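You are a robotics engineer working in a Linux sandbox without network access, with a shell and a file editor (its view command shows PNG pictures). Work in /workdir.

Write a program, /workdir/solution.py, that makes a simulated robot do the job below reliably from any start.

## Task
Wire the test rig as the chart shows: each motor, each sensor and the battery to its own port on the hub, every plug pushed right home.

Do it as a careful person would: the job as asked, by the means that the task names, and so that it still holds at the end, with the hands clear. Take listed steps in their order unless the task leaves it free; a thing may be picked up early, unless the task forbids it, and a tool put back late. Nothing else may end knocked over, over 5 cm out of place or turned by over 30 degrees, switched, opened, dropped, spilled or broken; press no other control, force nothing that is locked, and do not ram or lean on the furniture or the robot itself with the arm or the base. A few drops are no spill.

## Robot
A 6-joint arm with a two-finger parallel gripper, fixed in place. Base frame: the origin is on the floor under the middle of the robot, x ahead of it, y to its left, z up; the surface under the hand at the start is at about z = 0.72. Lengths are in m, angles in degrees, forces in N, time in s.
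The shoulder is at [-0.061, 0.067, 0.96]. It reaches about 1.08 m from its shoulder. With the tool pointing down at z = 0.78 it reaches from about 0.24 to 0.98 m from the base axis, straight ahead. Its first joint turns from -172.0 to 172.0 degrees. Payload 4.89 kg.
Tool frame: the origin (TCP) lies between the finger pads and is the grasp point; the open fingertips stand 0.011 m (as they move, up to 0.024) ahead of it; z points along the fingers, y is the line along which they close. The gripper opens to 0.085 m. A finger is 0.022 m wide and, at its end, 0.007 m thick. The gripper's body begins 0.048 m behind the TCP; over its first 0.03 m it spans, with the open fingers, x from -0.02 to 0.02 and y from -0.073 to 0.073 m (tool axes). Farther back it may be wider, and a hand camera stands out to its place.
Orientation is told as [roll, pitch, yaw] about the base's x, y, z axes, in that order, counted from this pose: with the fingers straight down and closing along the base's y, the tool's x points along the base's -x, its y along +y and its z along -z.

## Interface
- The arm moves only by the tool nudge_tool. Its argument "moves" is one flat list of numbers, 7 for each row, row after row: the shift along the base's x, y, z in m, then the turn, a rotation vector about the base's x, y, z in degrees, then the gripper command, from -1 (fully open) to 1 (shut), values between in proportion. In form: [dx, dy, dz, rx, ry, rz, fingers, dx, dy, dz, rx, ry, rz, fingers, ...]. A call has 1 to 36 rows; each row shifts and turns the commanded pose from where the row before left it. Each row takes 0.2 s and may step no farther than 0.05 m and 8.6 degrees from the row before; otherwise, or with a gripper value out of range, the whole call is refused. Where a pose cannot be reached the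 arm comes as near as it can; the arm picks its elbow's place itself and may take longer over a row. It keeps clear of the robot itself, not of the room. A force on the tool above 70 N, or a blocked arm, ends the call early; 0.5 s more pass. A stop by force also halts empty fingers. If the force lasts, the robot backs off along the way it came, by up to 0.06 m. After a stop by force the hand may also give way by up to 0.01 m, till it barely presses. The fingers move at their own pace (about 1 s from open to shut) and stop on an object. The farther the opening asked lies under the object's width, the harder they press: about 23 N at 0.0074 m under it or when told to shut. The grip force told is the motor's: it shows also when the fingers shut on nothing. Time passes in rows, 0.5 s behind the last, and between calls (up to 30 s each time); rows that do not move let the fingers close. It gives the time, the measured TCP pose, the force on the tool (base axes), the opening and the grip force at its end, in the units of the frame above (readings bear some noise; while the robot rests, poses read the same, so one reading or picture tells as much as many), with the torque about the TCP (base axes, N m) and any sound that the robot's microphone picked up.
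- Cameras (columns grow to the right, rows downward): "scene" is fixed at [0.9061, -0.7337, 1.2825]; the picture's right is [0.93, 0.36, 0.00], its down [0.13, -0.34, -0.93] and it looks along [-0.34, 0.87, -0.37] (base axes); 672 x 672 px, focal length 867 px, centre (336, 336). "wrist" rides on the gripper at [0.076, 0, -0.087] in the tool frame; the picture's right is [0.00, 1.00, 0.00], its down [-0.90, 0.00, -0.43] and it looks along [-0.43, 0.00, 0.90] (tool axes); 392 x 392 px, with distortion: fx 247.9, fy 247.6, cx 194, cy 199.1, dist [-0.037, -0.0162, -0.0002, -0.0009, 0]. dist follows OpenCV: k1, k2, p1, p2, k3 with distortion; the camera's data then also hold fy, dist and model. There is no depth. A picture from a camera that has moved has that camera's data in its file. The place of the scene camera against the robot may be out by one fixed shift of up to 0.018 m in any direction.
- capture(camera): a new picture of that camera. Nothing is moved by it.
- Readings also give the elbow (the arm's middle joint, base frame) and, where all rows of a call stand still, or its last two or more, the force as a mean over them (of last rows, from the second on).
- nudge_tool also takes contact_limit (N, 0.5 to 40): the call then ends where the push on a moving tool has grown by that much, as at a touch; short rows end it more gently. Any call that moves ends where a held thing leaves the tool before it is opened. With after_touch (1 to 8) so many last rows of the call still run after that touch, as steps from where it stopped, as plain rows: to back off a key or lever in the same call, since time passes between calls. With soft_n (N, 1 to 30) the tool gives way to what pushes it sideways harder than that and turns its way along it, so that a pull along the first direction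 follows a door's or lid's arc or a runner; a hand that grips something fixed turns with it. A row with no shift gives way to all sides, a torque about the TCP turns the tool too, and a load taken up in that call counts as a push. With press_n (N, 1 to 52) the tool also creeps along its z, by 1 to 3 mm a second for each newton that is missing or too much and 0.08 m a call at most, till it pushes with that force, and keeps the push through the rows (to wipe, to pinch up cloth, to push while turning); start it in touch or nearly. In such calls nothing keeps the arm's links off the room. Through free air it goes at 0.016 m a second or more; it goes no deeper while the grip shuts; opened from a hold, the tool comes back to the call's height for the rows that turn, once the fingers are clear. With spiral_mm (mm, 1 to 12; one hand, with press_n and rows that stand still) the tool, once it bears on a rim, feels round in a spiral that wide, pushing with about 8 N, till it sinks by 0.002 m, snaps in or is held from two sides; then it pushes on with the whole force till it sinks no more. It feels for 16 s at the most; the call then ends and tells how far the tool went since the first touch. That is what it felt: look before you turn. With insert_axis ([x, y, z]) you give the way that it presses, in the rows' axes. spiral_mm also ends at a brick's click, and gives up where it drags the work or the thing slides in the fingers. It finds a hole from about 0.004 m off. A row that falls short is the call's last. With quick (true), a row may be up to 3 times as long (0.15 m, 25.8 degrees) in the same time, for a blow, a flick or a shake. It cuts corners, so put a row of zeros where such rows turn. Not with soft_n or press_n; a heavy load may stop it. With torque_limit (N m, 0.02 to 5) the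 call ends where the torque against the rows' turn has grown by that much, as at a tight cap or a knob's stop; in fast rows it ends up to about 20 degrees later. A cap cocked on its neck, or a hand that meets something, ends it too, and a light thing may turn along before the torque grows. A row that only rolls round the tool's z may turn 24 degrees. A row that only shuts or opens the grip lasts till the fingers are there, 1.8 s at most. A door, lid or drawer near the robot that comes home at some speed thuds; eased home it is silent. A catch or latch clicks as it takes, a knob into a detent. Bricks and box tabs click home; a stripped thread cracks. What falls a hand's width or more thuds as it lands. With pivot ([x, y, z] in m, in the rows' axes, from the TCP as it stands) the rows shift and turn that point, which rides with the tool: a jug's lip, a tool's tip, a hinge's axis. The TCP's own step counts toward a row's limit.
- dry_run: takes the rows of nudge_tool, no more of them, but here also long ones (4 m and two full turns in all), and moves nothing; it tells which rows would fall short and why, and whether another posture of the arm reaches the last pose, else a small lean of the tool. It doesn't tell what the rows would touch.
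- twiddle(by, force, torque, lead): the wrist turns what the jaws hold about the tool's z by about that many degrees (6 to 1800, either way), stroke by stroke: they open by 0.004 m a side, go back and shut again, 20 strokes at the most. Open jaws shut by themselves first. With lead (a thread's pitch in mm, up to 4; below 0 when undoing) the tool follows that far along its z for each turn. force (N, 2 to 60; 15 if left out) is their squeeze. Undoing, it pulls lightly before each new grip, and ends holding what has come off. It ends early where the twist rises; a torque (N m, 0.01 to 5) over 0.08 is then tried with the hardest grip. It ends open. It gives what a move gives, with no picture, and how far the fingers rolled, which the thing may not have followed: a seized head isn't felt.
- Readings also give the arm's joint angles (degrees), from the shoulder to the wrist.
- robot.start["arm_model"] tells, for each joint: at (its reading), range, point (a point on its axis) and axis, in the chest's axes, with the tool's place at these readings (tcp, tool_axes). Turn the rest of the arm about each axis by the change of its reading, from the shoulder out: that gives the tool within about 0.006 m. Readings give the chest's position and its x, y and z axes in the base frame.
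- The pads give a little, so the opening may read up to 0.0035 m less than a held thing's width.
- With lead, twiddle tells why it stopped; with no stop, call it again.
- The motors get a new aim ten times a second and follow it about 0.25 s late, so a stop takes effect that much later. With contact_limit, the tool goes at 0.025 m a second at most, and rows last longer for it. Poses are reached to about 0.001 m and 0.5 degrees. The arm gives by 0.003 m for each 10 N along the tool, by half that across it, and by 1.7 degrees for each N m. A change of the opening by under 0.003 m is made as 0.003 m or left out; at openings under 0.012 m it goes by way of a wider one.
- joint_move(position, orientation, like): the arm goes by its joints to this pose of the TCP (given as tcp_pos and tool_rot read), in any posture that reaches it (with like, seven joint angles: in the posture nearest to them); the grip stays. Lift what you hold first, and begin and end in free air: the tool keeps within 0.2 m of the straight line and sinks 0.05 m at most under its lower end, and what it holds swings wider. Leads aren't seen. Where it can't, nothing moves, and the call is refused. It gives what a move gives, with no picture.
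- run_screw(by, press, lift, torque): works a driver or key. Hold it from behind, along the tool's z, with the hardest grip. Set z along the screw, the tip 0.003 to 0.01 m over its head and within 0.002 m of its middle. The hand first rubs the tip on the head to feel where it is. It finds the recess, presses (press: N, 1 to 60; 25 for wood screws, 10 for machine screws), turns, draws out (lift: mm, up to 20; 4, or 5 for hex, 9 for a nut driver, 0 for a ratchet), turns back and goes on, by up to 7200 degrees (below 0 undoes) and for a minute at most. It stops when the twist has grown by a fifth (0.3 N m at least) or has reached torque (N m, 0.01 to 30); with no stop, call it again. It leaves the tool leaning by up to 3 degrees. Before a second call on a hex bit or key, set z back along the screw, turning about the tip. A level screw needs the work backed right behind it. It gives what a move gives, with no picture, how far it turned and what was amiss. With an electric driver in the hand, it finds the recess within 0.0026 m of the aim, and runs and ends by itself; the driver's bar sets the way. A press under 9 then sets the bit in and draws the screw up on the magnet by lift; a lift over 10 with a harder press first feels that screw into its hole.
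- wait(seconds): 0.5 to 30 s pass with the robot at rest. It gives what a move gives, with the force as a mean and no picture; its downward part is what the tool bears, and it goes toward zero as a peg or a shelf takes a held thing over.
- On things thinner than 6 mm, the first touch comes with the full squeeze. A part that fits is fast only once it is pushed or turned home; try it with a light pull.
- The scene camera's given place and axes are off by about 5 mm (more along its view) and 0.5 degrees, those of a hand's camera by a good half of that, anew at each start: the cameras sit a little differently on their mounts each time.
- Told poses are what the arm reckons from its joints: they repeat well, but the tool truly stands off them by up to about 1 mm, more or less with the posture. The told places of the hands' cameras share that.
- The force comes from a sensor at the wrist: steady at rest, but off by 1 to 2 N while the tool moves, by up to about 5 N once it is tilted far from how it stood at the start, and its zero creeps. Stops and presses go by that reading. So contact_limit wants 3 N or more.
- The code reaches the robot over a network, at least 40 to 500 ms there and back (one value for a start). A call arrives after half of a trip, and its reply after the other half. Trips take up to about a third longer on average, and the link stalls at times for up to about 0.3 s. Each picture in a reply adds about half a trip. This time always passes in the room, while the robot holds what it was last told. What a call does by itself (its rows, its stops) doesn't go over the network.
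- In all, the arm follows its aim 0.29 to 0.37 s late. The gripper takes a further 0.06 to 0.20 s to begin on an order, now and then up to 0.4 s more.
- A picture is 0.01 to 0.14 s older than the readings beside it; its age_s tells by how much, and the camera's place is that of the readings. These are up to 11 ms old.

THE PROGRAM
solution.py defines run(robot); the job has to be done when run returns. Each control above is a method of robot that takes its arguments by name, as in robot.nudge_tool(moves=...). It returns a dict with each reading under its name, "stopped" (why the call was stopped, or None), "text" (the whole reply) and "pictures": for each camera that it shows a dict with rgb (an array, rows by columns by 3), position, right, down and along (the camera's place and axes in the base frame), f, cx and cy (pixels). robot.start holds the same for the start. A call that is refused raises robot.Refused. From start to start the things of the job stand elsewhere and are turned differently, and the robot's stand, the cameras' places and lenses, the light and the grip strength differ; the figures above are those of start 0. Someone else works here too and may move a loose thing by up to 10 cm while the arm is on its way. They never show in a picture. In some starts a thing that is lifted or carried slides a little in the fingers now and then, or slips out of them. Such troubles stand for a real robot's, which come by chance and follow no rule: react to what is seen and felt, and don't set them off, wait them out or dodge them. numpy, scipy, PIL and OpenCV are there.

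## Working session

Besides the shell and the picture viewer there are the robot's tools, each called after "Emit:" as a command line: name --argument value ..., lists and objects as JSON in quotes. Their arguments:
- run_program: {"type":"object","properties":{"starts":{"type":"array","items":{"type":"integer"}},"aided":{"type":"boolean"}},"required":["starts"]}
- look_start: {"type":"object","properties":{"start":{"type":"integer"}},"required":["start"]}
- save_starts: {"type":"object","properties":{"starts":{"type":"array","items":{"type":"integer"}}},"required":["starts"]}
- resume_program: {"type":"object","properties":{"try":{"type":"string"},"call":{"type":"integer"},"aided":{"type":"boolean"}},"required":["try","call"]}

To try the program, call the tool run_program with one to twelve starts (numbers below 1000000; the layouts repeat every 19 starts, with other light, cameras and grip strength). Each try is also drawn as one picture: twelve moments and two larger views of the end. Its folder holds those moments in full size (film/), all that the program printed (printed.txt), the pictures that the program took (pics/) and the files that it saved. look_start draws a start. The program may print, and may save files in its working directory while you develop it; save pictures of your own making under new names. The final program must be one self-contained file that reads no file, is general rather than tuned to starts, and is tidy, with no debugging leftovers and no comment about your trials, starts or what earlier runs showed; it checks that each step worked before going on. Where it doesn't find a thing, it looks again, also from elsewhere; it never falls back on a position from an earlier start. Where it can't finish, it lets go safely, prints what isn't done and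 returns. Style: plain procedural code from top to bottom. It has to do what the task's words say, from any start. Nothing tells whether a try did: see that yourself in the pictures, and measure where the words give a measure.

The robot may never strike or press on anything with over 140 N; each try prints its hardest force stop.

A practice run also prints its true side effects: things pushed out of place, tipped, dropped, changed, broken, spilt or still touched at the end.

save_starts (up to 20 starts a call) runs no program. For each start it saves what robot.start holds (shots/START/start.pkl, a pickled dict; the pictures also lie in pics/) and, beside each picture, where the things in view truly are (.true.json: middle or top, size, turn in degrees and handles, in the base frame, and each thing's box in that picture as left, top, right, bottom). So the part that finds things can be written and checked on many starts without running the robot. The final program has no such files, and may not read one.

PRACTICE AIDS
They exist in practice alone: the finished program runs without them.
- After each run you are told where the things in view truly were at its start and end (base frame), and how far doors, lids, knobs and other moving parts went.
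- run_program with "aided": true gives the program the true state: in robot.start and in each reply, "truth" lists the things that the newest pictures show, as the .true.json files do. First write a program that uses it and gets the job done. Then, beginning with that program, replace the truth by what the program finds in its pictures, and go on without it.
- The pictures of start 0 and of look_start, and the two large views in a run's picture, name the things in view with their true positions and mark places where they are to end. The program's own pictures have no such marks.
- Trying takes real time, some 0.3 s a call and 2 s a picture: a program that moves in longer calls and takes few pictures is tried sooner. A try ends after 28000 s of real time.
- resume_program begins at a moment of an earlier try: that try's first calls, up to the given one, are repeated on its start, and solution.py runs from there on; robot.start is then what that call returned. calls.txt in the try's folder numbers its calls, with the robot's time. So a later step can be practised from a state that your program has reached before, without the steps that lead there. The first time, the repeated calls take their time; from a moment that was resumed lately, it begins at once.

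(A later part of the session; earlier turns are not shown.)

View /workdir/v/a.png

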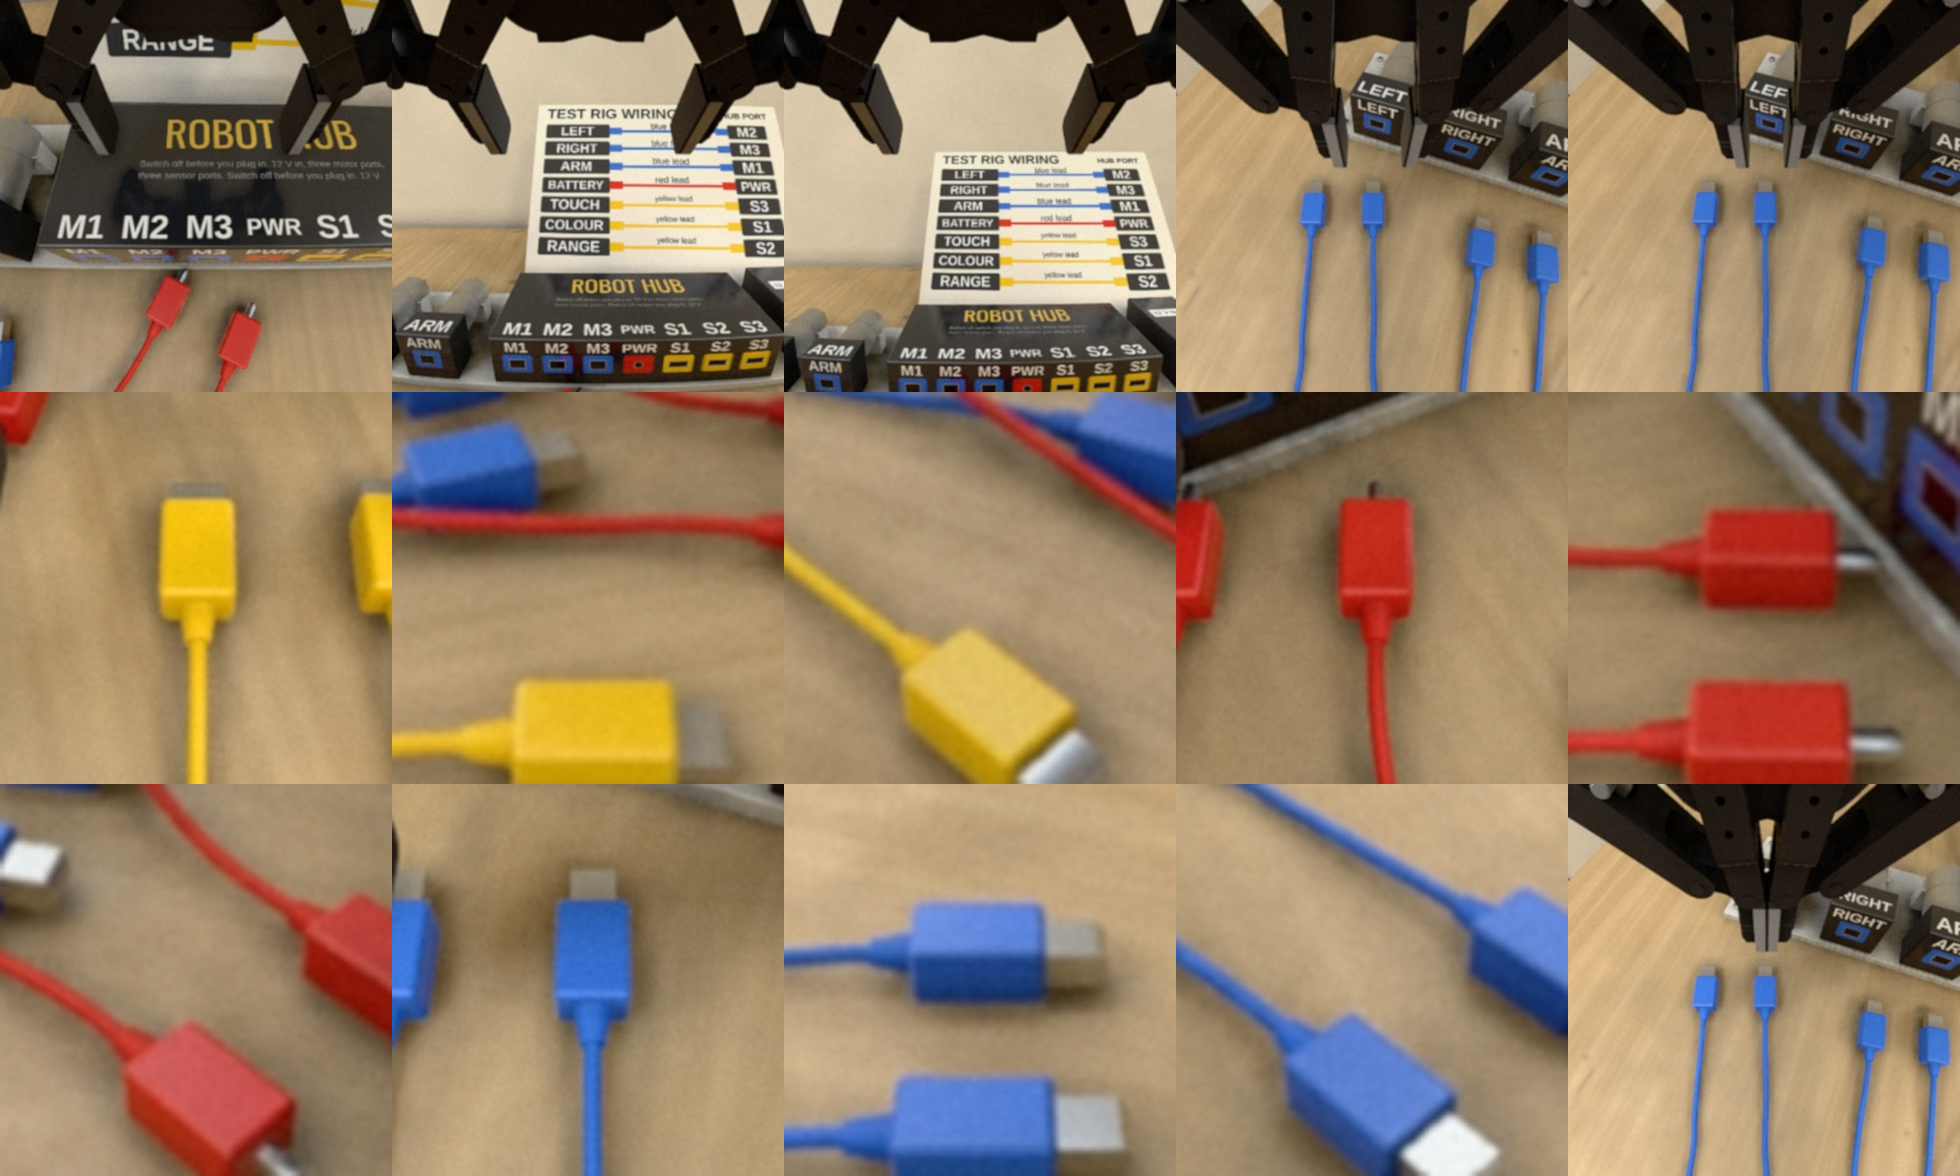

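```bash
cd /workdir; cat > a2.py <<'E'
import pickle,json,numpy as np,cv2
np.set_printoptions(precision=0,suppress=True,linewidth=200)
def project(c,X):
    d=np.atleast_2d(X)-c['position'];z=d@c['along'];x=d@c['right']/z;y=d@c['down']/z
    if 'dist' in c:
        k1,k2,p1,p2,k3=c['dist'];r=x*x+y*y;s=1+k1*r+k2*r*r
        x,y=x*s+2*p1*x*y+p2*(r+2*x*x),y*s+p1*(r+2*y*y)+2*p2*x*y
    return np.c_[c['cx']+c['f']*x,c['cy']+c.get('fy',c['f'])*y]
ims=[]
for i in range(19):
    d=pickle.load(open(f'shots/{i}/start.pkl','rb'));w=d['pictures']['wrist'];im=w['rgb']
    t=json.load(open(f'shots/{i}/pics/000_wrist.true.json'))['things']
    out={}
    for x in t:
        if 'plug' in x['name']:
            p=project(w,np.array(x['centre']))[0].round().astype(int)
            if 0<=p[0]<392 and 0<=p[1]<230: out.setdefault(x['name'][0],im[p[1],p[0]])
    print(i,np.median(im[150:230,150:240].reshape(-1,3),0),out)
    ims.append(cv2.resize(im[...,::-1],(280,280),interpolation=cv2.INTER_AREA))
ims+= [ims[0]*0]*2
cv2.imwrite('v/a.png',np.vstack([np.hstack(ims[i:i+7]) for i in (0,7,14)]))
E
python3 a2.py | sed 's/array//g; s/, dtype=uint8//g'
```

```text
0 [172. 147. 114.] {'b': ([ 56, 110, 207])}
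1 [155. 122.  70.] {}
2 [185. 172. 138.] {'b': ([ 40, 112, 231])}
3 [172. 148. 118.] {'b': ([ 62, 124, 236]), 'r': ([215,  62,  54]), 'y': ([236, 197,  33])}
4 [217. 195. 150.] {'y': ([255, 247,  85])}
5 [140. 114.  78.] {'b': ([ 43,  89, 158]), 'r': ([160,  30,  18]), 'y': ([174, 135,   4])}
6 [202. 176. 143.] {'b': ([ 81, 141, 242]), 'r': ([227,  56,  51])}
7 [150. 125.  89.] {}
8 [168. 147. 114.] {'r': ([181,  40,  31]), 'y': ([213, 178,  15])}
9 [210. 165. 124.] {'b': ([ 76, 133, 242])}
10 [134. 118.  87.] {'b': ([188, 165, 127])}
11 [207. 170. 122.] {}
12 [180. 155. 114.] {'b': ([169, 156, 129])}
13 [101.  76.  38.] {'r': ([110,   7,   3]), 'y': ([128,  94,   0])}
14 [182. 139. 108.] {'b': ([ 62, 113, 214]), 'r': ([224,  44,  31])}
15 [133. 105.  65.] {}
16 [169. 152. 127.] {'b': ([ 50, 109, 217])}
17 [124. 104.  71.] {}
18 [170. 147. 114.] {'b': ([203, 173, 133])}
```

View /workdir/v/a.png

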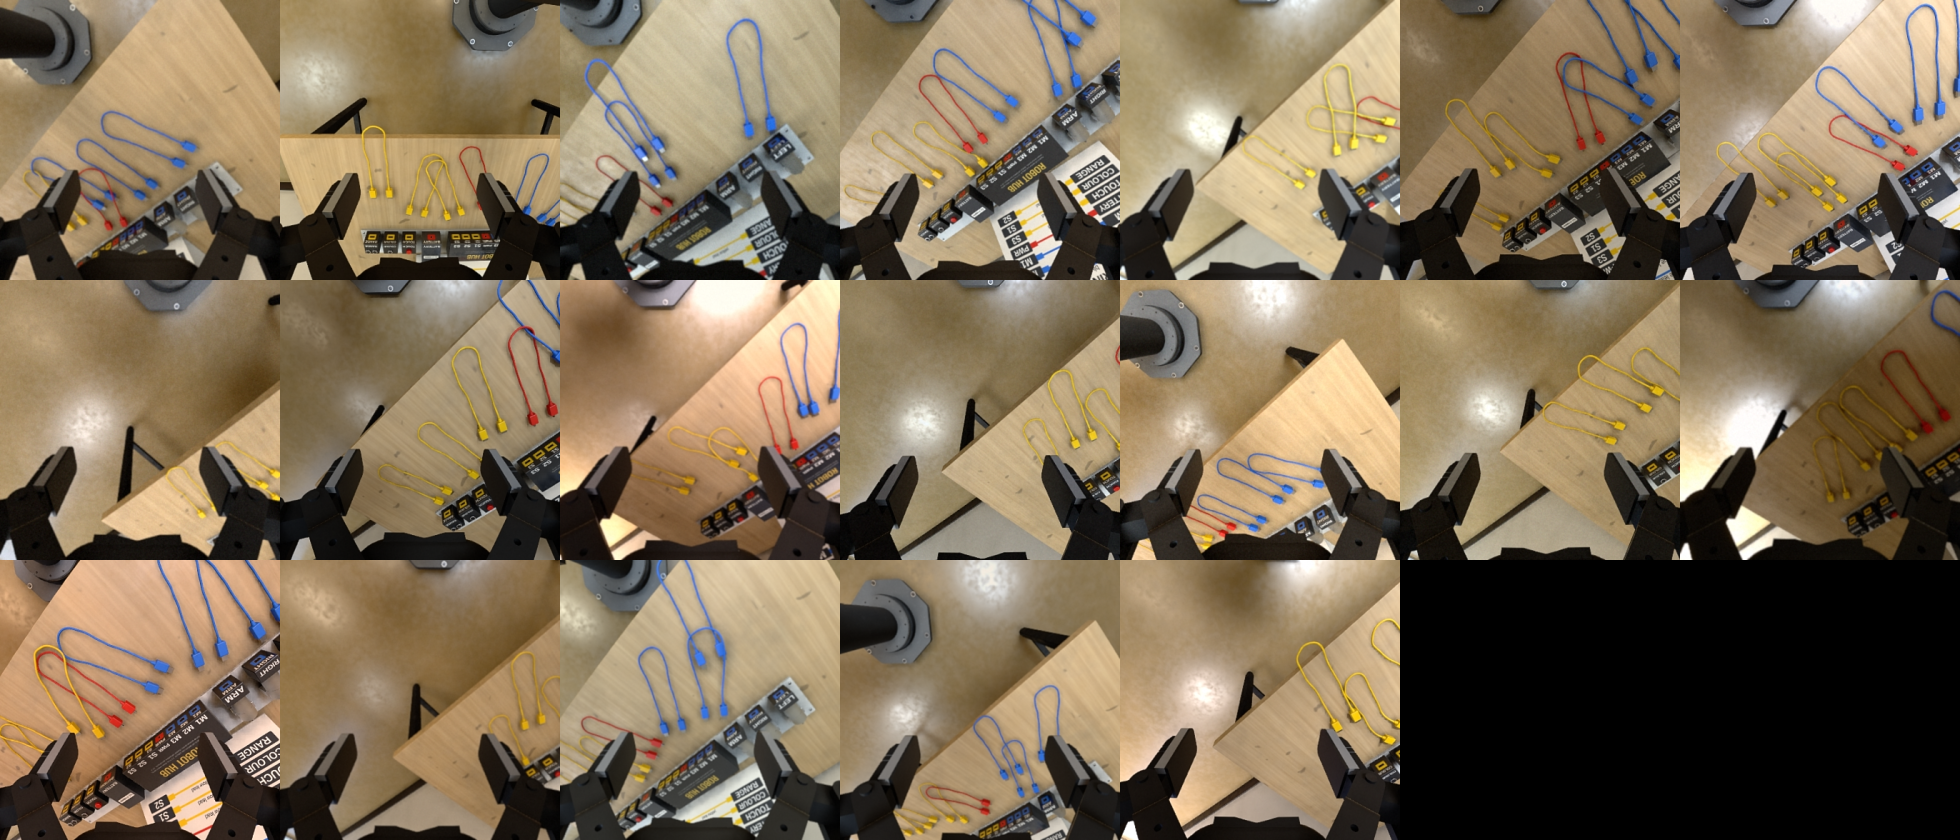

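```bash
cd /workdir; cat > a3.py <<'E'
import pickle,numpy as np,cv2
from scipy.spatial.transform import Rotation as Rot
from scipy.optimize import least_squares
np.set_printoptions(precision=2,suppress=True,linewidth=200)
L=pickle.load(open('runs/002_start0/log.pkl','rb'))+pickle.load(open('runs/003_start0/log.pkl','rb'))[:12]+pickle.load(open('runs/004_start0/log.pkl','rb'))
pics=[c['pictures']['wrist'] for r,c in L]
def cam(c,corr):
    R=np.c_[c['right'],c['down'],c['along']]
    return c['position']+R@corr[:3],R@Rot.from_rotvec(corr[3:6]).as_matrix()
def project(c,corr,X):
    p,R=cam(c,corr);d=(X-p)@R;z=d[...,2];x=d[...,0]/z;y=d[...,1]/z
    k1,k2,p1,p2,k3=c['dist'];r=np.minimum(x*x+y*y,1.6);s=1+k1*r+k2*r*r
    if len(corr)>6: s=s*(1+corr[6])
    x,y=x*s+2*p1*x*y+p2*(r+2*x*x),y*s+p1*(r+2*y*y)+2*p2*x*y
    return np.stack([c['cx']-.5+c['f']*x,c['cy']-.5+c['fy']*y],-1)
def score(im,col):
    r,g,b=[im[...,i].astype(np.float32) for i in range(3)]
    return {'b':b-r,'r':r-g,'y':g-b}[col]
cols='bbbbbbryyyryyy'
Y=-np.array([-0.3444,-0.2667,-0.1912,-0.105,-0.07,-0.035,0,0.035,0.07,0.105,0.1887,0.2672,0.3314,0.3954])
P=np.c_[Y*0,Y,Y*0+0.745];rig=np.array([0.583,0.457,np.radians(45)]);corr=np.zeros(6)
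def W(rig,X): return X@Rot.from_euler('z',rig[2]).as_matrix().T+[rig[0],rig[1],0]
st=0.00025
def patch(c,i,h):
    a=np.arange(-h,h+1)*st;yy,zz=np.meshgrid(-a,-a)
    uv=project(c,corr,W(rig,P[i]+np.stack([yy*0,yy,zz],-1))).astype(np.float32)
    return cv2.remap(c['rgb'],uv[...,0],uv[...,1],cv2.INTER_CUBIC),uv
a=np.arange(-56,57)*st*1000;yy,zz=np.meshgrid(a,a)
def box(w,h): return np.clip((w/2-abs(yy))*4+.5,0,1)*np.clip((h/2-abs(zz))*4+.5,0,1)
T={'b':box(24,20)-box(13,11),'y':box(26,18)-box(16,6),'r':box(22,22)-(np.hypot(yy,zz)<3.5)}
T={k:cv2.GaussianBlur(v.astype(np.float32),(0,0),4) for k,v in T.items()}
for it in range(5):
    obs=[];h=56+(60 if it<2 else 16);acc={i:[] for i in range(14)}
    for k,c in enumerate(pics):
        for i in range(14):
            p,R=cam(c,corr);v=W(rig,P[i])-p;dist=np.linalg.norm(v);cosv=v@W([0,0,rig[2]],np.array([1,0,0]))/dist
            if (v@R)[2]<0.05 or cosv<0.4 or dist>0.33: continue
            im,uv=patch(c,i,h);u=uv[h,h]
            if u.min()<25 or u.max()>367: continue
            m=cv2.matchTemplate(score(im,cols[i]),T[cols[i]],cv2.TM_CCOEFF_NORMED);_,s,_,(x,y)=cv2.minMaxLoc(m)
            if s<(0.8 if it<2 else 0.88) or not(0<x<m.shape[1]-1 and 0<y<m.shape[0]-1): continue
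            sub=lambda l,c_,r:(l-r)/(2*(l-2*c_+r))
            dx=x+sub(*m[y,x-1:x+2])-(h-56);dy=y+sub(*m[y-1:y+2,x])-(h-56)
            obs.append((k,i,project(c,corr,W(rig,P[i]+[0,-dx*st,-dy*st])),s))
            if dist<0.22: acc[i].append(im)
    def res(v):
        Q=v[10:].reshape(14,3);r=[project(pics[k],v[:7],W(v[7:10],Q[i]))-u for k,i,u,s in obs]
        return np.r_[np.ravel(r),Q[6,:2]*1e5,(Q[3,0]-Q[9,0])*1e5,v[:3]*50,v[6]*1e4]
    o=least_squares(res,np.r_[corr[:6],0,rig,P.ravel()],loss='soft_l1',f_scale=0.5,x_scale=0.01)
    corr=o.x[:7];rig=o.x[7:10];P=o.x[10:].reshape(14,3)
    print(len(obs),np.median([o_[3] for o_ in obs]),np.sqrt(np.mean(o.fun**2)),corr[:3]*1000,np.degrees(corr[3:6]),corr[6],rig[:2]*1000,np.degrees(rig[2]))
print((P*1000).T,np.bincount([o_[1] for o_ in obs]))
pickle.dump((corr,rig,P),open('cal0.pkl','wb'))
t=[cv2.resize(np.mean(acc[i],0).astype(np.uint8)[...,::-1],None,fx=2,fy=2) if acc[i] else np.zeros((290,290,3),np.uint8) for i in range(14)]
cv2.imwrite('v/a.png',np.vstack([np.hstack(t[:7]),np.hstack(t[7:])]))
for col in 'bry':
    m=np.mean([score(x,col) for i in range(14) if cols[i]==col for x in acc[i]],0);h=72
    for nm,pr in (('h',m[h-2:h+3].mean(0)),('v',m[:,h-2:h+3].mean(1))):
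        lv=(pr.max()+pr.min())/2;ix=np.nonzero(np.diff((pr>lv)*1))[0]
        print(col,nm,(ix+(lv-pr[ix])/(pr[ix+1]-pr[ix])-h)*0.25)
E
python3 a3.py
```

```text
13 0.8249194025993347 0.07431788446633288 [ 0.78 -0.22 -7.77] [ 0.12 -0.22  0.05] -3.71480453538255e-08 [552.73 462.05] 45.87239630453035
84 0.9414872229099274 0.1547147799825508 [ 0.53 -0.28 -7.48] [ 0.11 -0.03  0.1 ] -8.803026824812038e-08 [525.55 486.31] 45.02505498873171
81 0.9404383897781372 0.14482821966321363 [ 0.6  -0.33 -7.49] [ 0.09 -0.06  0.09] -1.8897732573853065e-07 [170.18 910.49] 45.059749737698944
81 0.9416729807853699 0.14467132100937632 [ 0.6  -0.33 -7.49] [ 0.09 -0.06  0.09] -1.9071690569400824e-07 [  -6.01 1570.04] 45.0594821334343
81 0.9416486024856567 0.1446436733062689 [ 0.6  -0.33 -7.49] [ 0.09 -0.06  0.09] -1.9098235948170035e-07 [  -4.42 1662.59] 45.05904339652898
[[    0.    -460.    -460.06  -459.95  -460.09  -459.95    -0.       0.    -459.98  -459.95    -0.       0.    -459.97  -459.88]
 [  344.4   -975.63 -1050.5  -1125.41 -1205.39 -1239.33     0.     -35.   -1341.23 -1375.14  -188.7   -267.2  -1567.23 -1629.21]
 [  745.     752.29   752.38   752.31   752.48   752.27   745.     745.     752.42   752.45   745.     745.     752.59   752.35]] [ 0 13 10  7  9 12  0  0 12 10  0  0  4  4]
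b h [-12.81  -7.08   7.    12.85]
b v [-10.31  -4.61   5.27   9.99]
numpy/_core/fromnumeric.py:3860: RuntimeWarning: Mean of empty slice.
  return _methods._mean(a, axis=axis, dtype=dtype,
numpy/_core/_methods.py:144: RuntimeWarning: invalid value encountered in scalar divide
  ret = ret.dtype.type(ret / rcount)
Traceback (most recent call last):
  File "/workdir/a3.py", line 58, in <module>
    for nm,pr in (('h',m[h-2:h+3].mean(0)),('v',m[:,h-2:h+3].mean(1))):
                       ~^^^^^^^^^
IndexError: invalid index to scalar variable.
```

View /workdir/v/a.png

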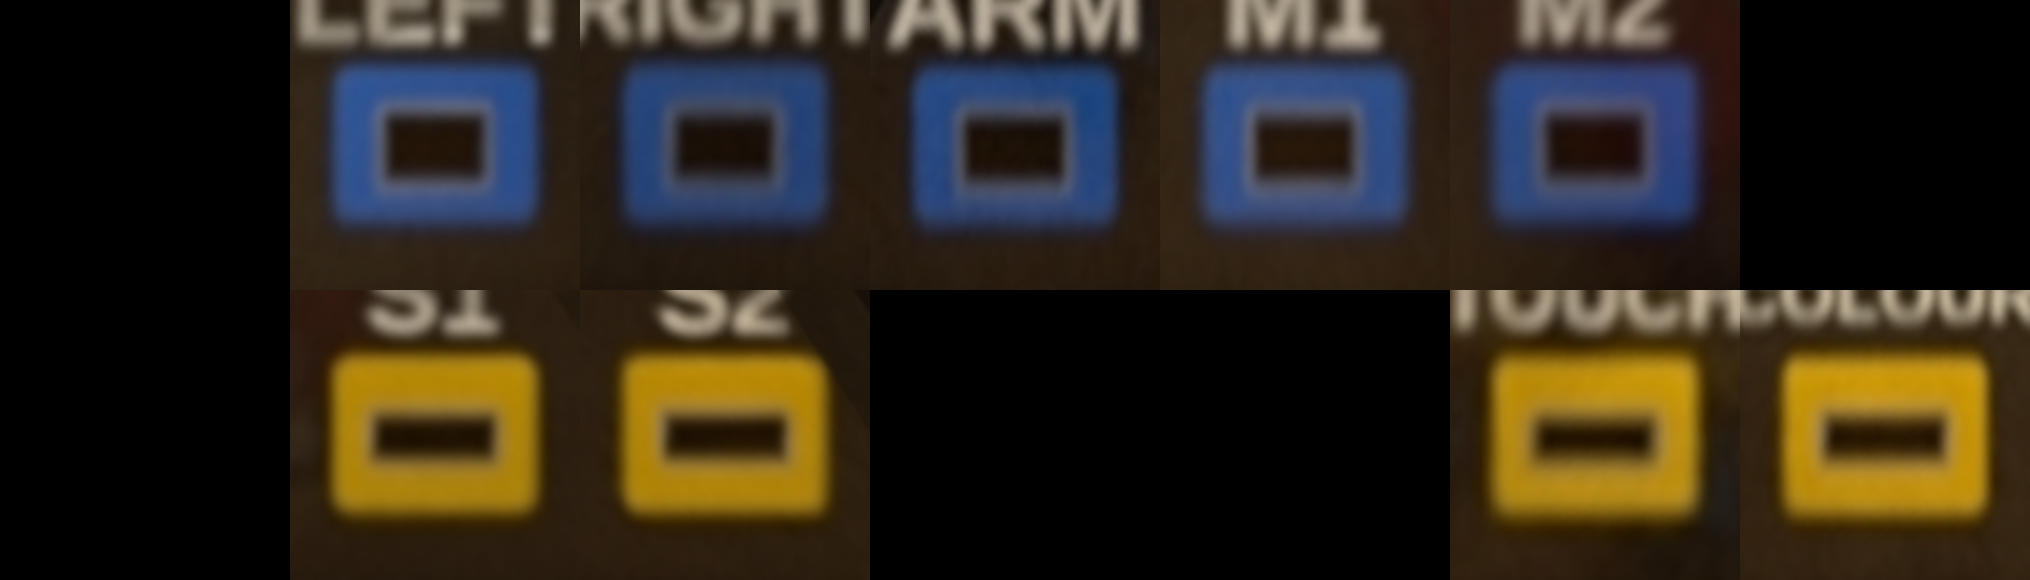

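```bash
cd /workdir; python3 - <<'E'
import pickle,numpy as np
from scipy.spatial.transform import Rotation as Rot
corr,rig,P=pickle.load(open('cal0.pkl','rb'))
X=P@Rot.from_euler('z',rig[2]).as_matrix().T+[rig[0],rig[1],0]
o=(X[5]+2*X[8])/3;print(o)
s=open('a3.py').read()
s=s.replace("Y*0+0.745];rig=np.array([0.583,0.457,np.radians(45)]);corr=np.zeros(6)",f"Y*0+0.7523];rig=np.array([{o[0]},{o[1]},np.radians(45.06)]);corr=np.array({list(map(float,corr))})")
s=s.replace("[-0.3444,-0.2667,-0.1912,","[-0.329,-0.254,-0.18,").replace("0.1887,0.2672,0.3314,0.3954","0.185,0.26,0.322,0.384")
s=s.replace("box(24,20)-box(13,11),'y':box(26,18)-box(16,6),'r':box(22,22)","box(26,20)-box(14,10),'y':box(26,20)-box(17,7),'r':box(26,20)")
open('a3.py','w').write(s)
E
python3 a3.py
```

```text
[0.59599497 0.41357886 0.75237198]
128 0.9644737839698792 0.15603487958460305 [ 0.57 -0.37 -7.52] [ 0.09 -0.04  0.09] -1.3695645259216388e-07 [596.01 413.53] 45.160192069544316
129 0.9643235206604004 0.1555270450729596 [ 0.57 -0.36 -7.52] [ 0.09 -0.04  0.09] -1.230472839419278e-07 [596.01 413.53] 45.16341231869566
125 0.9647276401519775 0.15039604726696965 [ 0.61 -0.37 -7.53] [ 0.09 -0.06  0.09] -2.444015982975829e-07 [596.01 413.52] 45.13622309164368
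125 0.9648683071136475 0.15036133829589884 [ 0.61 -0.37 -7.53] [ 0.09 -0.06  0.09] -2.444386106966282e-07 [596.01 413.51] 45.13690295229818
125 0.9648562669754028 0.15037196612928463 [ 0.61 -0.37 -7.53] [ 0.09 -0.06  0.09] -2.4446917048397845e-07 [596.01 413.51] 45.13682056141696
[[   0.39    0.26    0.23   -0.04    0.05    0.03   -0.     -0.02   -0.03   -0.04   -0.22   -0.34   -0.33   -0.6 ]
 [ 331.7   256.81  181.91  101.94   68.     33.94   -0.    -33.91  -67.84 -101.92 -185.02 -259.9  -321.88 -383.65]
 [ 752.33  752.4   752.35  752.54  752.35  752.41  752.49  752.32  752.34  752.32  752.45  752.51  752.25  752.6 ]] [13 10  7  9 12 11 15 11 10 10  6  4  4  3]
b h [-12.82  -7.08   6.95  12.87]
b v [-10.32  -4.62   5.25   9.97]
r h [-12.65  -3.73   3.66  12.69]
r v [-9.91 -3.39  4.11  9.75]
y h [-12.8   -8.43   8.34  12.84]
y v [-9.99 -3.28  3.85  9.65]
```

```bash
cd /workdir; cat > a4.py <<'E'
exec(open('a3.py').read().split('cols=')[0])
corr,rig,P=pickle.load(open('cal0.pkl','rb'))
L=pickle.load(open('runs/004_start0/log.pkl','rb'));pics=[c['pictures']['wrist'] for r,c in L]
rows=[]
for ks,p,y in (((3,4,5,6),[0.533,0.314],30),((7,8,9,10),[0.555,0.391],19),((11,12,13,14),[0.33,0.585],66)):
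    t=[]
    for k in ks:
        a=np.arange(-200,201)*0.0002;xx,yy=np.meshgrid(a,-a[75:-75])
        X=np.stack([xx,yy,xx*0+0.735],-1)@Rot.from_euler('z',y,degrees=True).as_matrix().T+[*p,0]
        uv=project(pics[k],corr,X).astype(np.float32)
        im=cv2.remap(pics[k]['rgb'],uv[...,0],uv[...,1],cv2.INTER_CUBIC)[...,::-1].copy()
        for g in range(0,401,25): im[:8 if g%50 else 20,g]=255
        for g in range(0,251,25): im[g,:8]=255
        im[120:131,200]=0;im[125,195:206]=0
        t.append(im)
    rows.append(np.hstack(t))
cv2.imwrite('v/a.png',np.vstack(rows))
# silhouette fit with free dimensions
for col,ks,p,y in (('y',(3,4,5,6),[0.533,0.314],30),('r',(7,8,9,10),[0.555,0.391],19),('b',(11,12,13,14),[0.33,0.585],66)):
    v=np.array([*p,0.7275,np.radians(y),0.027,0.018,0.015])
    S=np.array([[a,b,c] for a in(-1,1) for b in(-1,1) for c in(-1,1)]);r=0.0015
    def corners(v): return (S*(v[4:7]/2-r))@Rot.from_euler('z',v[3]).as_matrix().T+v[:3]
    for it in range(6):
        obs=[]
        for k in ks:
            c=pics[k];uv=project(c,corr,corners(v));h=cv2.convexHull(uv.astype(np.float32),returnPoints=False)[:,0]
            f=c['rgb'].astype(np.float32);sc={'b':f[...,2]-f[...,0],'r':f[...,0]-f[...,1],'y':f[...,1]-1.35*f[...,2]}[col]
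            for i,j in zip(h,np.roll(h,-1)):
                e=uv[j]-uv[i];l=np.linalg.norm(e);n=np.array([e[1],-e[0]])/l
                if n@(uv[i]-uv.mean(0))<0:n=-n
                px=248/np.linalg.norm(0+((v[:3]-cam(c,corr)[0])@cam(c,corr)[1])[2])
                for t in np.arange(1,l-1,1.)/l:
                    q=uv[i]+t*e+n*r*px;s=np.linspace(-4,4,33);pp=(q+np.outer(s,n)).astype(np.float32)
                    pr=cv2.remap(sc,pp[None,:,0],pp[None,:,1],cv2.INTER_LINEAR)[0]
                    if pr[0]-pr[-1]<60: continue
                    g=-np.diff(pr);g=np.maximum(g-0.4*g.max(),0);d=(g@(s[1:]+s[:-1])/2)/g.sum()
                    obs.append((k,i,j,t,n,q+n*d,px))
        def res(v):
            C={k:project(pics[k],corr,corners(v)) for k in ks}
            return [n@(C[k][i]*(1-t)+C[k][j]*t-q)+r*px for k,i,j,t,n,q,px in obs]
        o=least_squares(res,v,loss='cauchy',f_scale=0.3,x_scale=0.001);v=o.x
    print(col,v[:3]*1000,np.degrees(v[3]),v[4:]*1000,np.median(abs(o.fun)),(v[:2]-p)@[np.cos(v[3]),np.sin(v[3])]*1000)
E
python3 a4.py
```

```text
y [532.21 315.06 728.06] 30.058758248831314 [27.41 17.64 14.48] 0.13862318715371957 -0.1563520128456891
r [553.92 392.08 727.93] 18.59931217104033 [27.67 17.79 14.29] 0.12790864526499057 -0.6807379339709271
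b [328.31 582.68 727.92] 65.61304872237902 [27.72 18.   14.01] 0.16597099978724994 -2.8075954695583376
```

View /workdir/v/a.png

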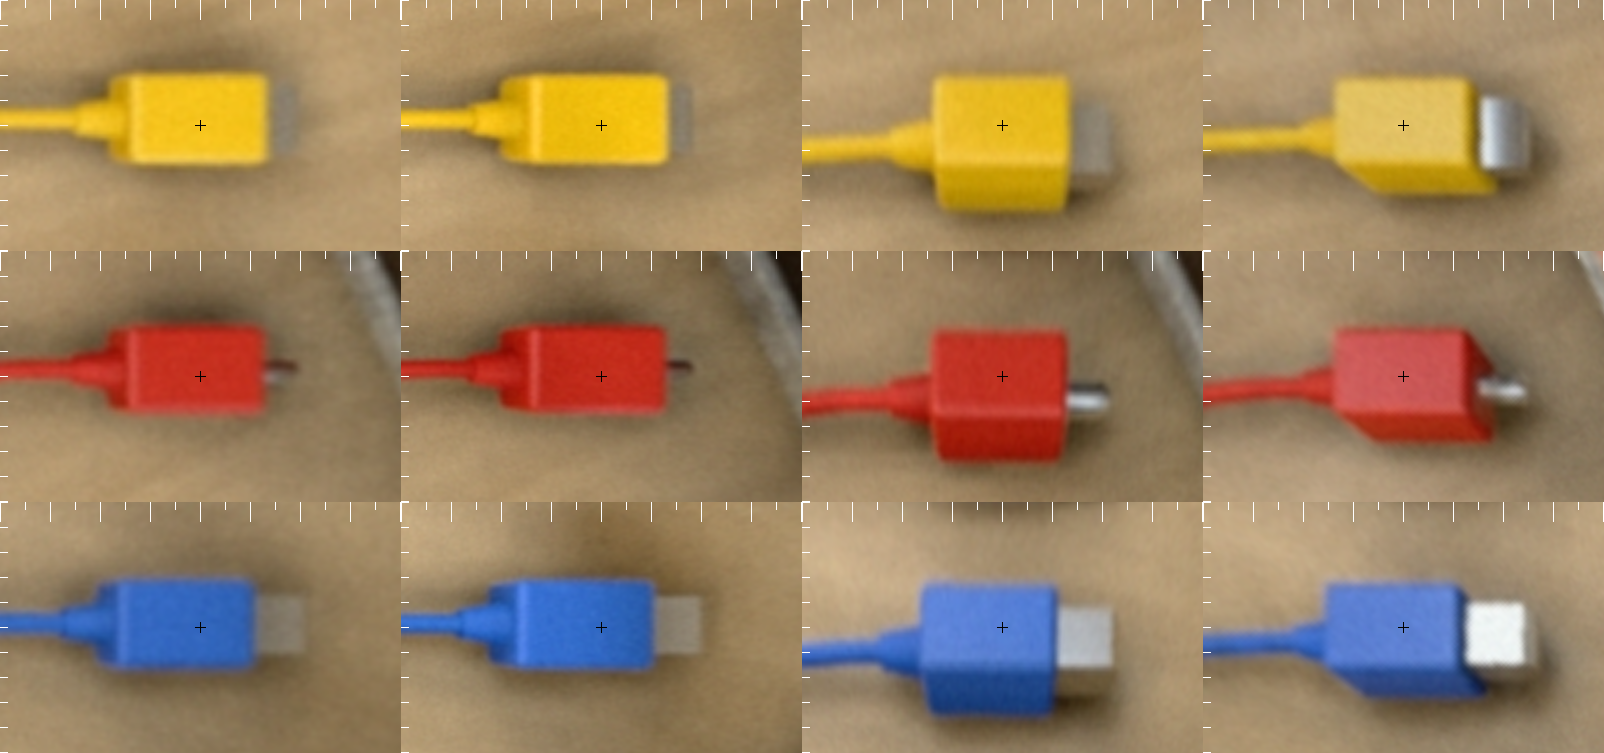

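```bash
cd /workdir; cat > exp_base.py <<'E'
import numpy as np, time, pickle
from scipy.spatial.transform import Rotation as Rot
np.set_printoptions(precision=2,suppress=True,linewidth=200)
RIG=np.array([0.59601,0.41351,0]);H=45.05
RR=Rot.from_euler('z',H,degrees=True)
PY=dict(zip('LEFT RIGHT ARM M1 M2 M3 PWR S1 S2 S3 BATTERY TOUCH COLOUR RANGE'.split(),np.array([332,257,182,102,68,34,0,-34,-68,-102,-185,-260,-322,-384])/1000))
def W(x,y,z): return RR.apply([x,y,z])+RIG
def U(p): return RR.inv().apply(np.array(p)-RIG)
st={}
def init(robot):
    st.update(robot=robot,r=robot.start,p=np.array(robot.start['tcp_pos']),R=Rot.from_euler('xyz',robot.start['tool_rot'],degrees=True),g=-1,log=[])
def G(w): return float(np.clip(1-2*w/0.085,-1,1))
def call(rows,**k):
    r=st['robot'].nudge_tool(moves=[float(x) for x in rows],**k);st['r']=r
    if r['stopped'] or 'press_n' in k:
        st['p']=np.array(r['tcp_pos']);st['R']=Rot.from_euler('xyz',r['tool_rot'],degrees=True)
    return r
def go(p,yaw,g=None,step=0.03,still=1,**k):
    if g is not None: st['g']=g
    R=Rot.from_euler('xyz',[0,0,yaw],degrees=True)
    d=np.array(p)-st['p']; rv=(R*st['R'].inv()).as_rotvec(degrees=True)
    n=int(min(33,max(1,np.ceil(np.linalg.norm(d)/step),np.ceil(np.linalg.norm(rv)/8))))
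    st['p']=np.array(p);st['R']=R
    return call([*d/n,*rv/n,st['g']]*n+[0,0,0,0,0,0,st['g']]*still,**k)
def shift(d,still=1,n=1,**k):
    st['p']=st['p']+d
    return call([*np.array(d)/n,0,0,0,st['g']]*n+[0,0,0,0,0,0,st['g']]*still,**k)
def grip(g):
    st['g']=g;return call([0,0,0,0,0,0,g])
def say(tag):
    r=st['r'];x=[l for l in r['text'].split('\n') if not any(l.startswith(k) for k in ('t:','tcp_pos','tool_rot','contact_force','moment','gripper_w','grasp_f','joint','elbow','chest'))]
    print(tag,'p',U(r['tcp_pos'])*1000,'F',RR.inv().apply(r['contact_force']),'M',RR.inv().apply(r['moment']),r['tool_rot'],r['gripper_width'],r['grasp_force'],x)
def pic(cam='wrist'):
    c=st['robot'].capture(camera=cam);st['log'].append((dict(st['r']),dict(c)));pickle.dump(st['log'],open('log.pkl','wb'));return c
def pick(p,yaw,z=0.7455):
    go([*p,0.80],yaw,G(0.034));go([*p,0.76],yaw);go([*p,z],yaw,contact_limit=5);say('down');grip(1);say('shut');pic()
    return st['r']['tcp_pos'][2]-0.7278
E
cat exp_base.py > solution.py; cat >> solution.py <<'E'
def run(robot):
    init(robot)
    go([0.5,0.35,0.85],30,G(0.034))
    dz=pick([0.5322,0.3151],30)
    shift([0,0,0.04],n=3);say('lift');pic()
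    y=PY['TOUCH'];z=0.7524+dz
    go(W(-0.05,y,z+0.01),H);say('pre');pic();pic('scene')
    for oy,oz in ((0.003,0),(0.002,0),(0.0012,0),(0,0.002),(0,-0.002),(0,0)):
        t=W(-0.026,y+oy,z+oz);go(t,H)
        for k in range(2):
            say('  at');shift(t-st['r']['tcp_pos'])
        say(f'off {oy} {oz}');pic()
        shift(RR.apply([0.016,0,0]),n=8,still=0,contact_limit=6);say('  push');pic()
        if (oy,oz)!=(0,0): shift(RR.apply([-0.012,0,0]),n=2)
    for k in range(9):
        shift(RR.apply([0.0012,0,0]),still=2);say('  more')
        if abs(RR.inv().apply(st['r']['contact_force'])[0])>28:break
    pic();shift(RR.apply([-0.003,0,0]));say('relax');grip(G(0.03));say('open');pic();shift([0,0,0.05],n=3);c=pic();print(c['truth']);pic('scene')
E
```

```text
(no output)
```

Emit:
run_program --starts '[0]' --aided true

```text
start 0: the program ran to its end; ended at 75 s after 68 calls; force stops 0; side effects: none; picture: runs/005_start0/film.png
truly, at the start (base frame, m): blue lead middle [0.256, 0.481, 0.723]; blue plug middle [0.284, 0.605, 0.727], turned -24.0 degrees; blue plug middle [0.33, 0.585, 0.727], turned -24.0 degrees; blue lead middle [0.336, 0.407, 0.723]; blue plug middle [0.394, 0.52, 0.727], turned -39.0 degrees; blue plug middle [0.433, 0.488, 0.727], turned -39.0 degrees; blue lead middle [0.379, 0.288, 0.725]; blue plug middle [0.435, 0.407, 0.727], turned -36.0 degrees; blue plug middle [0.469, 0.371, 0.727], turned -39.0 degrees; red lead middle [0.433, 0.375, 0.728]; red plug middle [0.539, 0.438, 0.727], turned -72.0 degrees; red plug middle [0.555, 0.391, 0.727], turned -71.0 degrees; yellow lead middle [0.44, 0.232, 0.724]; yellow plug middle [0.533, 0.314, 0.727], turned -60.0 degrees; yellow plug middle [0.559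, 0.272, 0.727], turned -61.0 degrees; yellow lead middle [0.668, 0.118, 0.725]
truly, at the end (base frame, m): blue lead middle [0.256, 0.481, 0.723]; blue plug middle [0.284, 0.605, 0.727], turned -24.0 degrees; blue plug middle [0.33, 0.585, 0.727], turned -24.0 degrees; blue lead middle [0.336, 0.407, 0.723]; blue plug middle [0.394, 0.52, 0.727], turned -39.0 degrees; blue plug middle [0.433, 0.488, 0.727], turned -39.0 degrees; blue lead middle [0.509, 0.271, 0.725]; blue plug middle [0.442, 0.382, 0.727], turned 23.0 degrees; blue plug middle [0.462, 0.381, 0.727], turned 24.0 degrees; red lead middle [0.434, 0.374, 0.728]; red plug middle [0.539, 0.438, 0.727], turned -72.0 degrees; red plug middle [0.556, 0.391, 0.727], turned -67.0 degrees; yellow lead middle [0.637, 0.207, 0.731]; yellow plug middle [0.771, 0.219, 0.752], turned -45.0 degrees; yellow plug middle [0.639, 0.306, 0.727], turned 10.0 degrees; yellow lead middle [0.668, 0.118, 0.725]
orce: [0.03, -0.26, -0.1]']
[{'name': 'blue lead', 'centre': [0.256, 0.481, 0.723], 'corners': [[0.248, 0.403, 0.722], [0.32, 0.564, 0.727], [0.275, 0.584, 0.727], [0.203, 0.414, 0.722]], 'top_z': 0.727}, {'name': 'blue plug', 'centre': [0.284, 0.605, 0.727], 'size': [0.018, 0.015, 0.05], 'yaw': -24.0, 'tilt': 90, 'foot_top_z': [0.72, 0.735]}, {'name': 'blue plug', 'centre': [0.33, 0.585, 0.727], 'size': [0.018, 0.015, 0.05], 'yaw': -24.0, 'tilt': 90, 'foot_top_z': [0.72, 0.735]}, {'name': 'blue lead', 'centre': [0.336, 0.407, 0.723], 'corners': [[0.309, 0.333, 0.722], [0.419, 0.47, 0.727], [0.38, 0.502, 0.727], [0.268, 0.355, 0.722]], 'top_z': 0.727}, {'name': 'blue plug', 'centre': [0.394, 0.52, 0.727], 'size': [0.018, 0.015, 0.05], 'yaw': -39.0, 'tilt': 90, 'foot_top_z': [0.72, 0.735]}, {'name': 'blue plug', 'centre':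 [0.433, 0.488, 0.727], 'size': [0.018, 0.015, 0.05], 'yaw': -39.0, 'tilt': 90, 'foot_top_z': [0.72, 0.735]}, {'name': 'blue lead', 'centre': [0.509, 0.271, 0.725], 'corners': [[0.569, 0.219, 0.725], [0.472, 0.36, 0.727], [0.451, 0.361, 0.727], [0.533, 0.19, 0.731]], 'top_z': 0.731}, {'name': 'blue plug', 'centre': [0.442, 0.382, 0.727], 'size': [0.018, 0.015, 0.05], 'yaw': 23.0, 'tilt': 90, 'foot_top_z': [0.72, 0.735]}, {'name': 'blue plug', 'centre': [0.462, 0.381, 0.727], 'size': [0.018, 0.015, 0.05], 'yaw': 24.0, 'tilt': 90, 'foot_top_z': [0.72, 0.735]}, {'name': 'red lead', 'centre': [0.434, 0.374, 0.728], 'corners': [[0.536, 0.383, 0.727], [0.519, 0.432, 0.728], [0.354, 0.378, 0.722], [0.375, 0.323, 0.725]], 'top_z': 0.734}, {'name': 'red plug', 'centre': [0.539, 0.438, 0.727], 'size': [0.018, 0.015, 0.046], 'yaw': -72.0, 'tilt': 90, 'foot_top_z': [0.72, 0.735]}, {'name': 'red plug', 'centre': [0.556, 0.391, 0.727], 'size': [0.018, 0.015, 0.046], 'yaw': -67.0, 'tilt': 90, 'foot_top_z': [0.72, 0.735]}, {'name': 'yellow lead', 'centre': [0.637, 0.207, 0.731], 'corners': [[0.756, 0.204, 0.752], [0.756, 0.204, 0.752], [0.565, 0.218, 0.728], [0.564, 0.184, 0.722]], 'top_z': 0.752}, {'name': 'yellow plug', 'centre': [0.771, 0.219, 0.752], 'size': [0.018, 0.015, 0.046], 'yaw': -45.0, 'tilt': 90, 'foot_top_z': [0.744, 0.76]}, {'name': 'yellow plug', 'centre': [0.639, 0.306, 0.727], 'size': [0.018, 0.015, 0.046], 'yaw': 10.0, 'tilt': 90, 'foot_top_z': [0.72, 0.735]}, {'name': 'yellow lead', 'centre': [0.668, 0.118, 0.725], 'corners': [[0.641, 0.047, 0.729], [0.754, 0.177, 0.727], [0.715, 0.209, 0.727], [0.596, 0.087, 0.728]], 'top_z': 0.731}]
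```

```bash
cd /workdir; cut -c1-330 $(ls -d runs/* | tail -1)/printed.txt | grep -v '^  at' | head -40;  grep '^  at' $(ls -d runs/* | tail -1)/printed.txt | cut -c1-40
```

```text
down p [-114.45  -24.08  745.3 ] F [-0.07  0.07  0.1 ] M [-0.02 -0.02  0.  ] [0.1, 0.0, 30.2] 0.0339 0.1 []
shut p [-114.45  -24.08  745.4 ] F [-0.14  0.    0.5 ] M [-0.01 -0.01  0.  ] [0.1, 0.0, 30.2] 0.0179 22.6 ['mean force: [-0.02, -0.16, 0.36]']
lift p [-114.52  -23.87  785.3 ] F [-0.14  0.14 -0.8 ] M [-0.03 -0.01 -0.01] [0.1, 0.0, 30.2] 0.0179 22.4 []
pre p [ -50.66 -259.39  779.3 ] F [-0.21  0.5  -0.2 ] M [-0.04 -0.03 -0.01] [-0.1, -0.2, 45.0] 0.0179 23.3 []
off 0.003 0 p [ -26.33 -256.73  770.1 ] F [-0.57  0.    0.2 ] M [ 0.01 -0.07 -0.01] [-0.1, -0.2, 45.0] 0.0179 22.5 []
  push p [ -22.51 -256.73  769.3 ] F [-0.42  0.28  0.  ] M [-0.   -0.04 -0.01] [-0.1, -0.2, 45.0] 0.0179 22.2 ["stopped in row 5: the force on the tool changed by as much as was asked; the commanded pose now lies on the row's line, as far along as the tool got"]
off 0.002 0 p [ -25.98 -258.21  770.2 ] F [-0.35  0.07 -0.2 ] M [ 0.01 -0.04 -0.01] [-0.1, -0.1, 45.0] 0.0179 22.7 []
  push p [ -21.59 -259.07  769.8 ] F [-1.13 -2.69 -0.8 ] M [-0.05 -0.02 -0.06] [-0.2, 0.0, 44.9] 0.0179 22.8 ["stopped in row 5: the force on the tool changed by as much as was asked; the commanded pose now lies on the row's line, as far along as the tool got"]
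off 0.0012 0 p [ -26.54 -259.06  770.2 ] F [ 0.07  0.35 -0.1 ] M [-0.03  0.    0.01] [0.1, 0.3, 45.0] 0.0179 22.6 []
  push p [ -20.68 -259.42  769.9 ] F [-1.77 -0.21 -1.1 ] M [-0.04 -0.04 -0.01] [0.1, 0.3, 45.0] 0.0179 23.4 ["stopped in row 6: the force on the tool changed by as much as was asked; the commanded pose now lies on the row's line, as far along as the tool got"]
off 0 0.002 p [ -25.98 -260.05  772.6 ] F [-0.85  0.28  0.  ] M [-0.03 -0.11 -0.02] [-0.1, -0.2, 45.5] 0.0179 22.6 []
  push p [ -22.66 -260.69  772.2 ] F [-0.78 -0.07 -0.3 ] M [ 0.03 -0.07 -0.02] [-0.1, -0.1, 45.5] 0.0179 22.6 ["stopped in row 5: the force on the tool changed by as much as was asked; the commanded pose now lies on the row's line, as far along as the tool got"]
off 0 -0.002 p [ -26.26 -260.48  767.1 ] F [-0.14  0.28  0.  ] M [-0.01 -0.01  0.  ] [-0.1, -0.2, 45.0] 0.0179 22.9 []
  push p [ -22.52 -260.41  767.2 ] F [-0.85  0.57 -0.7 ] M [-0.06 -0.09 -0.01] [-0.1, -0.1, 45.0] 0.0179 22.6 ["stopped in row 5: the force on the tool changed by as much as was asked; the commanded pose now lies on the row's line, as far along as the tool got"]
off 0 0 p [ -26.12 -260.05  769.5 ] F [-0.42  0.   -0.1 ] M [ 0.04 -0.06 -0.02] [0.1, 0.2, 45.0] 0.0179 23.0 []
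  push p [ -19.62 -260.34  769.7 ] F [ 1.2 -0.5 -0.5] M [ 0.04 -0.11 -0.01] [0.1, 0.4, 44.9] 0.0179 22.3 ["stopped in row 6: the force on the tool changed by as much as was asked; the commanded pose now lies on the row's line, as far along as the tool got"]
  more p [ -20.53 -259.99  770.  ] F [-4.17 -1.34  0.4 ] M [ 0.02  0.05 -0.02] [0.5, 0.4, 44.8] 0.0179 22.9 ['mean force: [-2.18, -3.81, 0.39]']
  more p [ -20.18 -259.91  770.  ] F [-6.22  0.29  0.9 ] M [-0.01  0.08 -0.01] [0.5, 0.3, 44.8] 0.0179 22.8 ['mean force: [-4.16, -4.38, 0.99]']
  more p [ -19.69 -260.13  769.8 ] F [-8.34  0.57  2.  ] M [0.05 0.09 0.01] [0.5, 0.4, 44.8] 0.0179 23.1 ['mean force: [-6.41, -5.51, 1.71]']
  more p [ -18.56 -260.13  769.9 ] F [-9.97 -0.06  1.6 ] M [ 0.04  0.06 -0.01] [0.5, 0.4, 44.8] 0.0179 22.8 ['mean force: [-6.81, -6.83, 1.75]']
  more p [ -17.99 -260.13  770.  ] F [-12.3    0.29   2.1 ] M [ 0.    0.06 -0.01] [0.5, 0.5, 44.8] 0.0179 23.1 ['mean force: [-8.49, -8.29, 2.11]']
  more p [ -17.85 -259.99  770.  ] F [-13.15   0.29   2.  ] M [ 0.03  0.07 -0.01] [0.5, 0.6, 44.8] 0.0179 22.7 ['mean force: [-9.41, -9.04, 2.28]']
  more p [ -17.21 -260.06  770.  ] F [-15.06   1.36   2.7 ] M [0.07 0.16 0.03] [0.5, 0.6, 44.8] 0.0179 23.1 ['mean force: [-11.75, -9.67, 2.7]']
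  more p [ -13.53 -260.06  770.  ] F [-8.63  0.29  1.5 ] M [0.   0.08 0.  ] [0.5, 0.3, 44.8] 0.0179 22.5 ['mean force: [-6.02, -5.97, 1.61]', 'heard: snap']
  more p [ -13.46 -259.99  770.  ] F [-11.1   -0.77   2.3 ] M [0.01 0.11 0.01] [0.4, 0.4, 44.8] 0.0179 22.7 ['mean force: [-7.29, -8.02, 2.06]']
relax p [ -13.61 -259.99  769.9 ] F [-0.21 -0.64 -0.4 ] M [ 0.03 -0.    0.  ] [0.4, 0.0, 44.9] 0.0179 22.8 []
open p [ -13.61 -259.99  769.9 ] F [-0.   -0.14  0.  ] M [0. 0. 0.] [0.4, 0.0, 44.9] 0.03 0.2 ['mean force: [0.03, -0.26, -0.1]']
[{'name': 'blue lead', 'centre': [0.256, 0.481, 0.723], 'corners': [[0.248, 0.403, 0.722], [0.32, 0.564, 0.727], [0.275, 0.584, 0.727], [0.203, 0.414, 0.722]], 'top_z': 0.727}, {'name': 'blue plug', 'centre': [0.284, 0.605, 0.727], 'size': [0.018, 0.015, 0.05], 'yaw': -24.0, 'tilt': 90, 'foot_top_z': [0.72, 0.735]}, {'name': 'bl
  at p [ -26.26 -256.66  770.  ] F [-0.0
  at p [ -25.41 -257.22  769.9 ] F [-0.6
  at p [ -25.98 -258.07  770.1 ] F [-0.2
  at p [ -25.91 -258.14  770.2 ] F [-0.2
  at p [ -26.61 -257.72  770.  ] F [-0.2
  at p [ -25.06 -258.57  770.1 ] F [-0.4
  at p [ -25.63 -259.13  772.6 ] F [-0.4
  at p [ -26.05 -259.98  771.6 ] F [-0.5
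  at p [ -25.84 -259.49  768.2 ] F [-0.7
  at p [ -25.91 -259.56  768.3 ] F [-0.5
  at p [ -25.7  -259.77  770.3 ] F [-0.3
  at p [ -26.12 -260.62  770.3 ] F [-0.3
```

```bash
cd /workdir; cat > sheet.py <<'E'
import sys,pickle,cv2,numpy as np
def sheet(ims,n,out='v/a.png',size=392):
    ims=[cv2.resize(np.ascontiguousarray(x),(size,size),interpolation=cv2.INTER_CUBIC if x.shape[0]<size else cv2.INTER_AREA) for x in ims]
    while len(ims)%n: ims.append(ims[0]*0)
    cv2.imwrite(out,np.vstack([np.hstack(ims[i:i+n]) for i in range(0,len(ims),n)])[...,::-1])
E
python3 -c "
from sheet import *
L=pickle.load(open('runs/005_start0/log.pkl','rb'))
im=[list(c['pictures'].values())[0]['rgb'] for r,c in L]
w=lambda i:np.rot90(im[i],2);z=lambda i:w(i)[90:230,126:266]
sheet([z(0),z(2),z(5),z(14),z(15),z(16),w(17),w(18),im[3][200:600,180:580],im[19][200:600,180:580]],5)"
```

```text
(no output)
```

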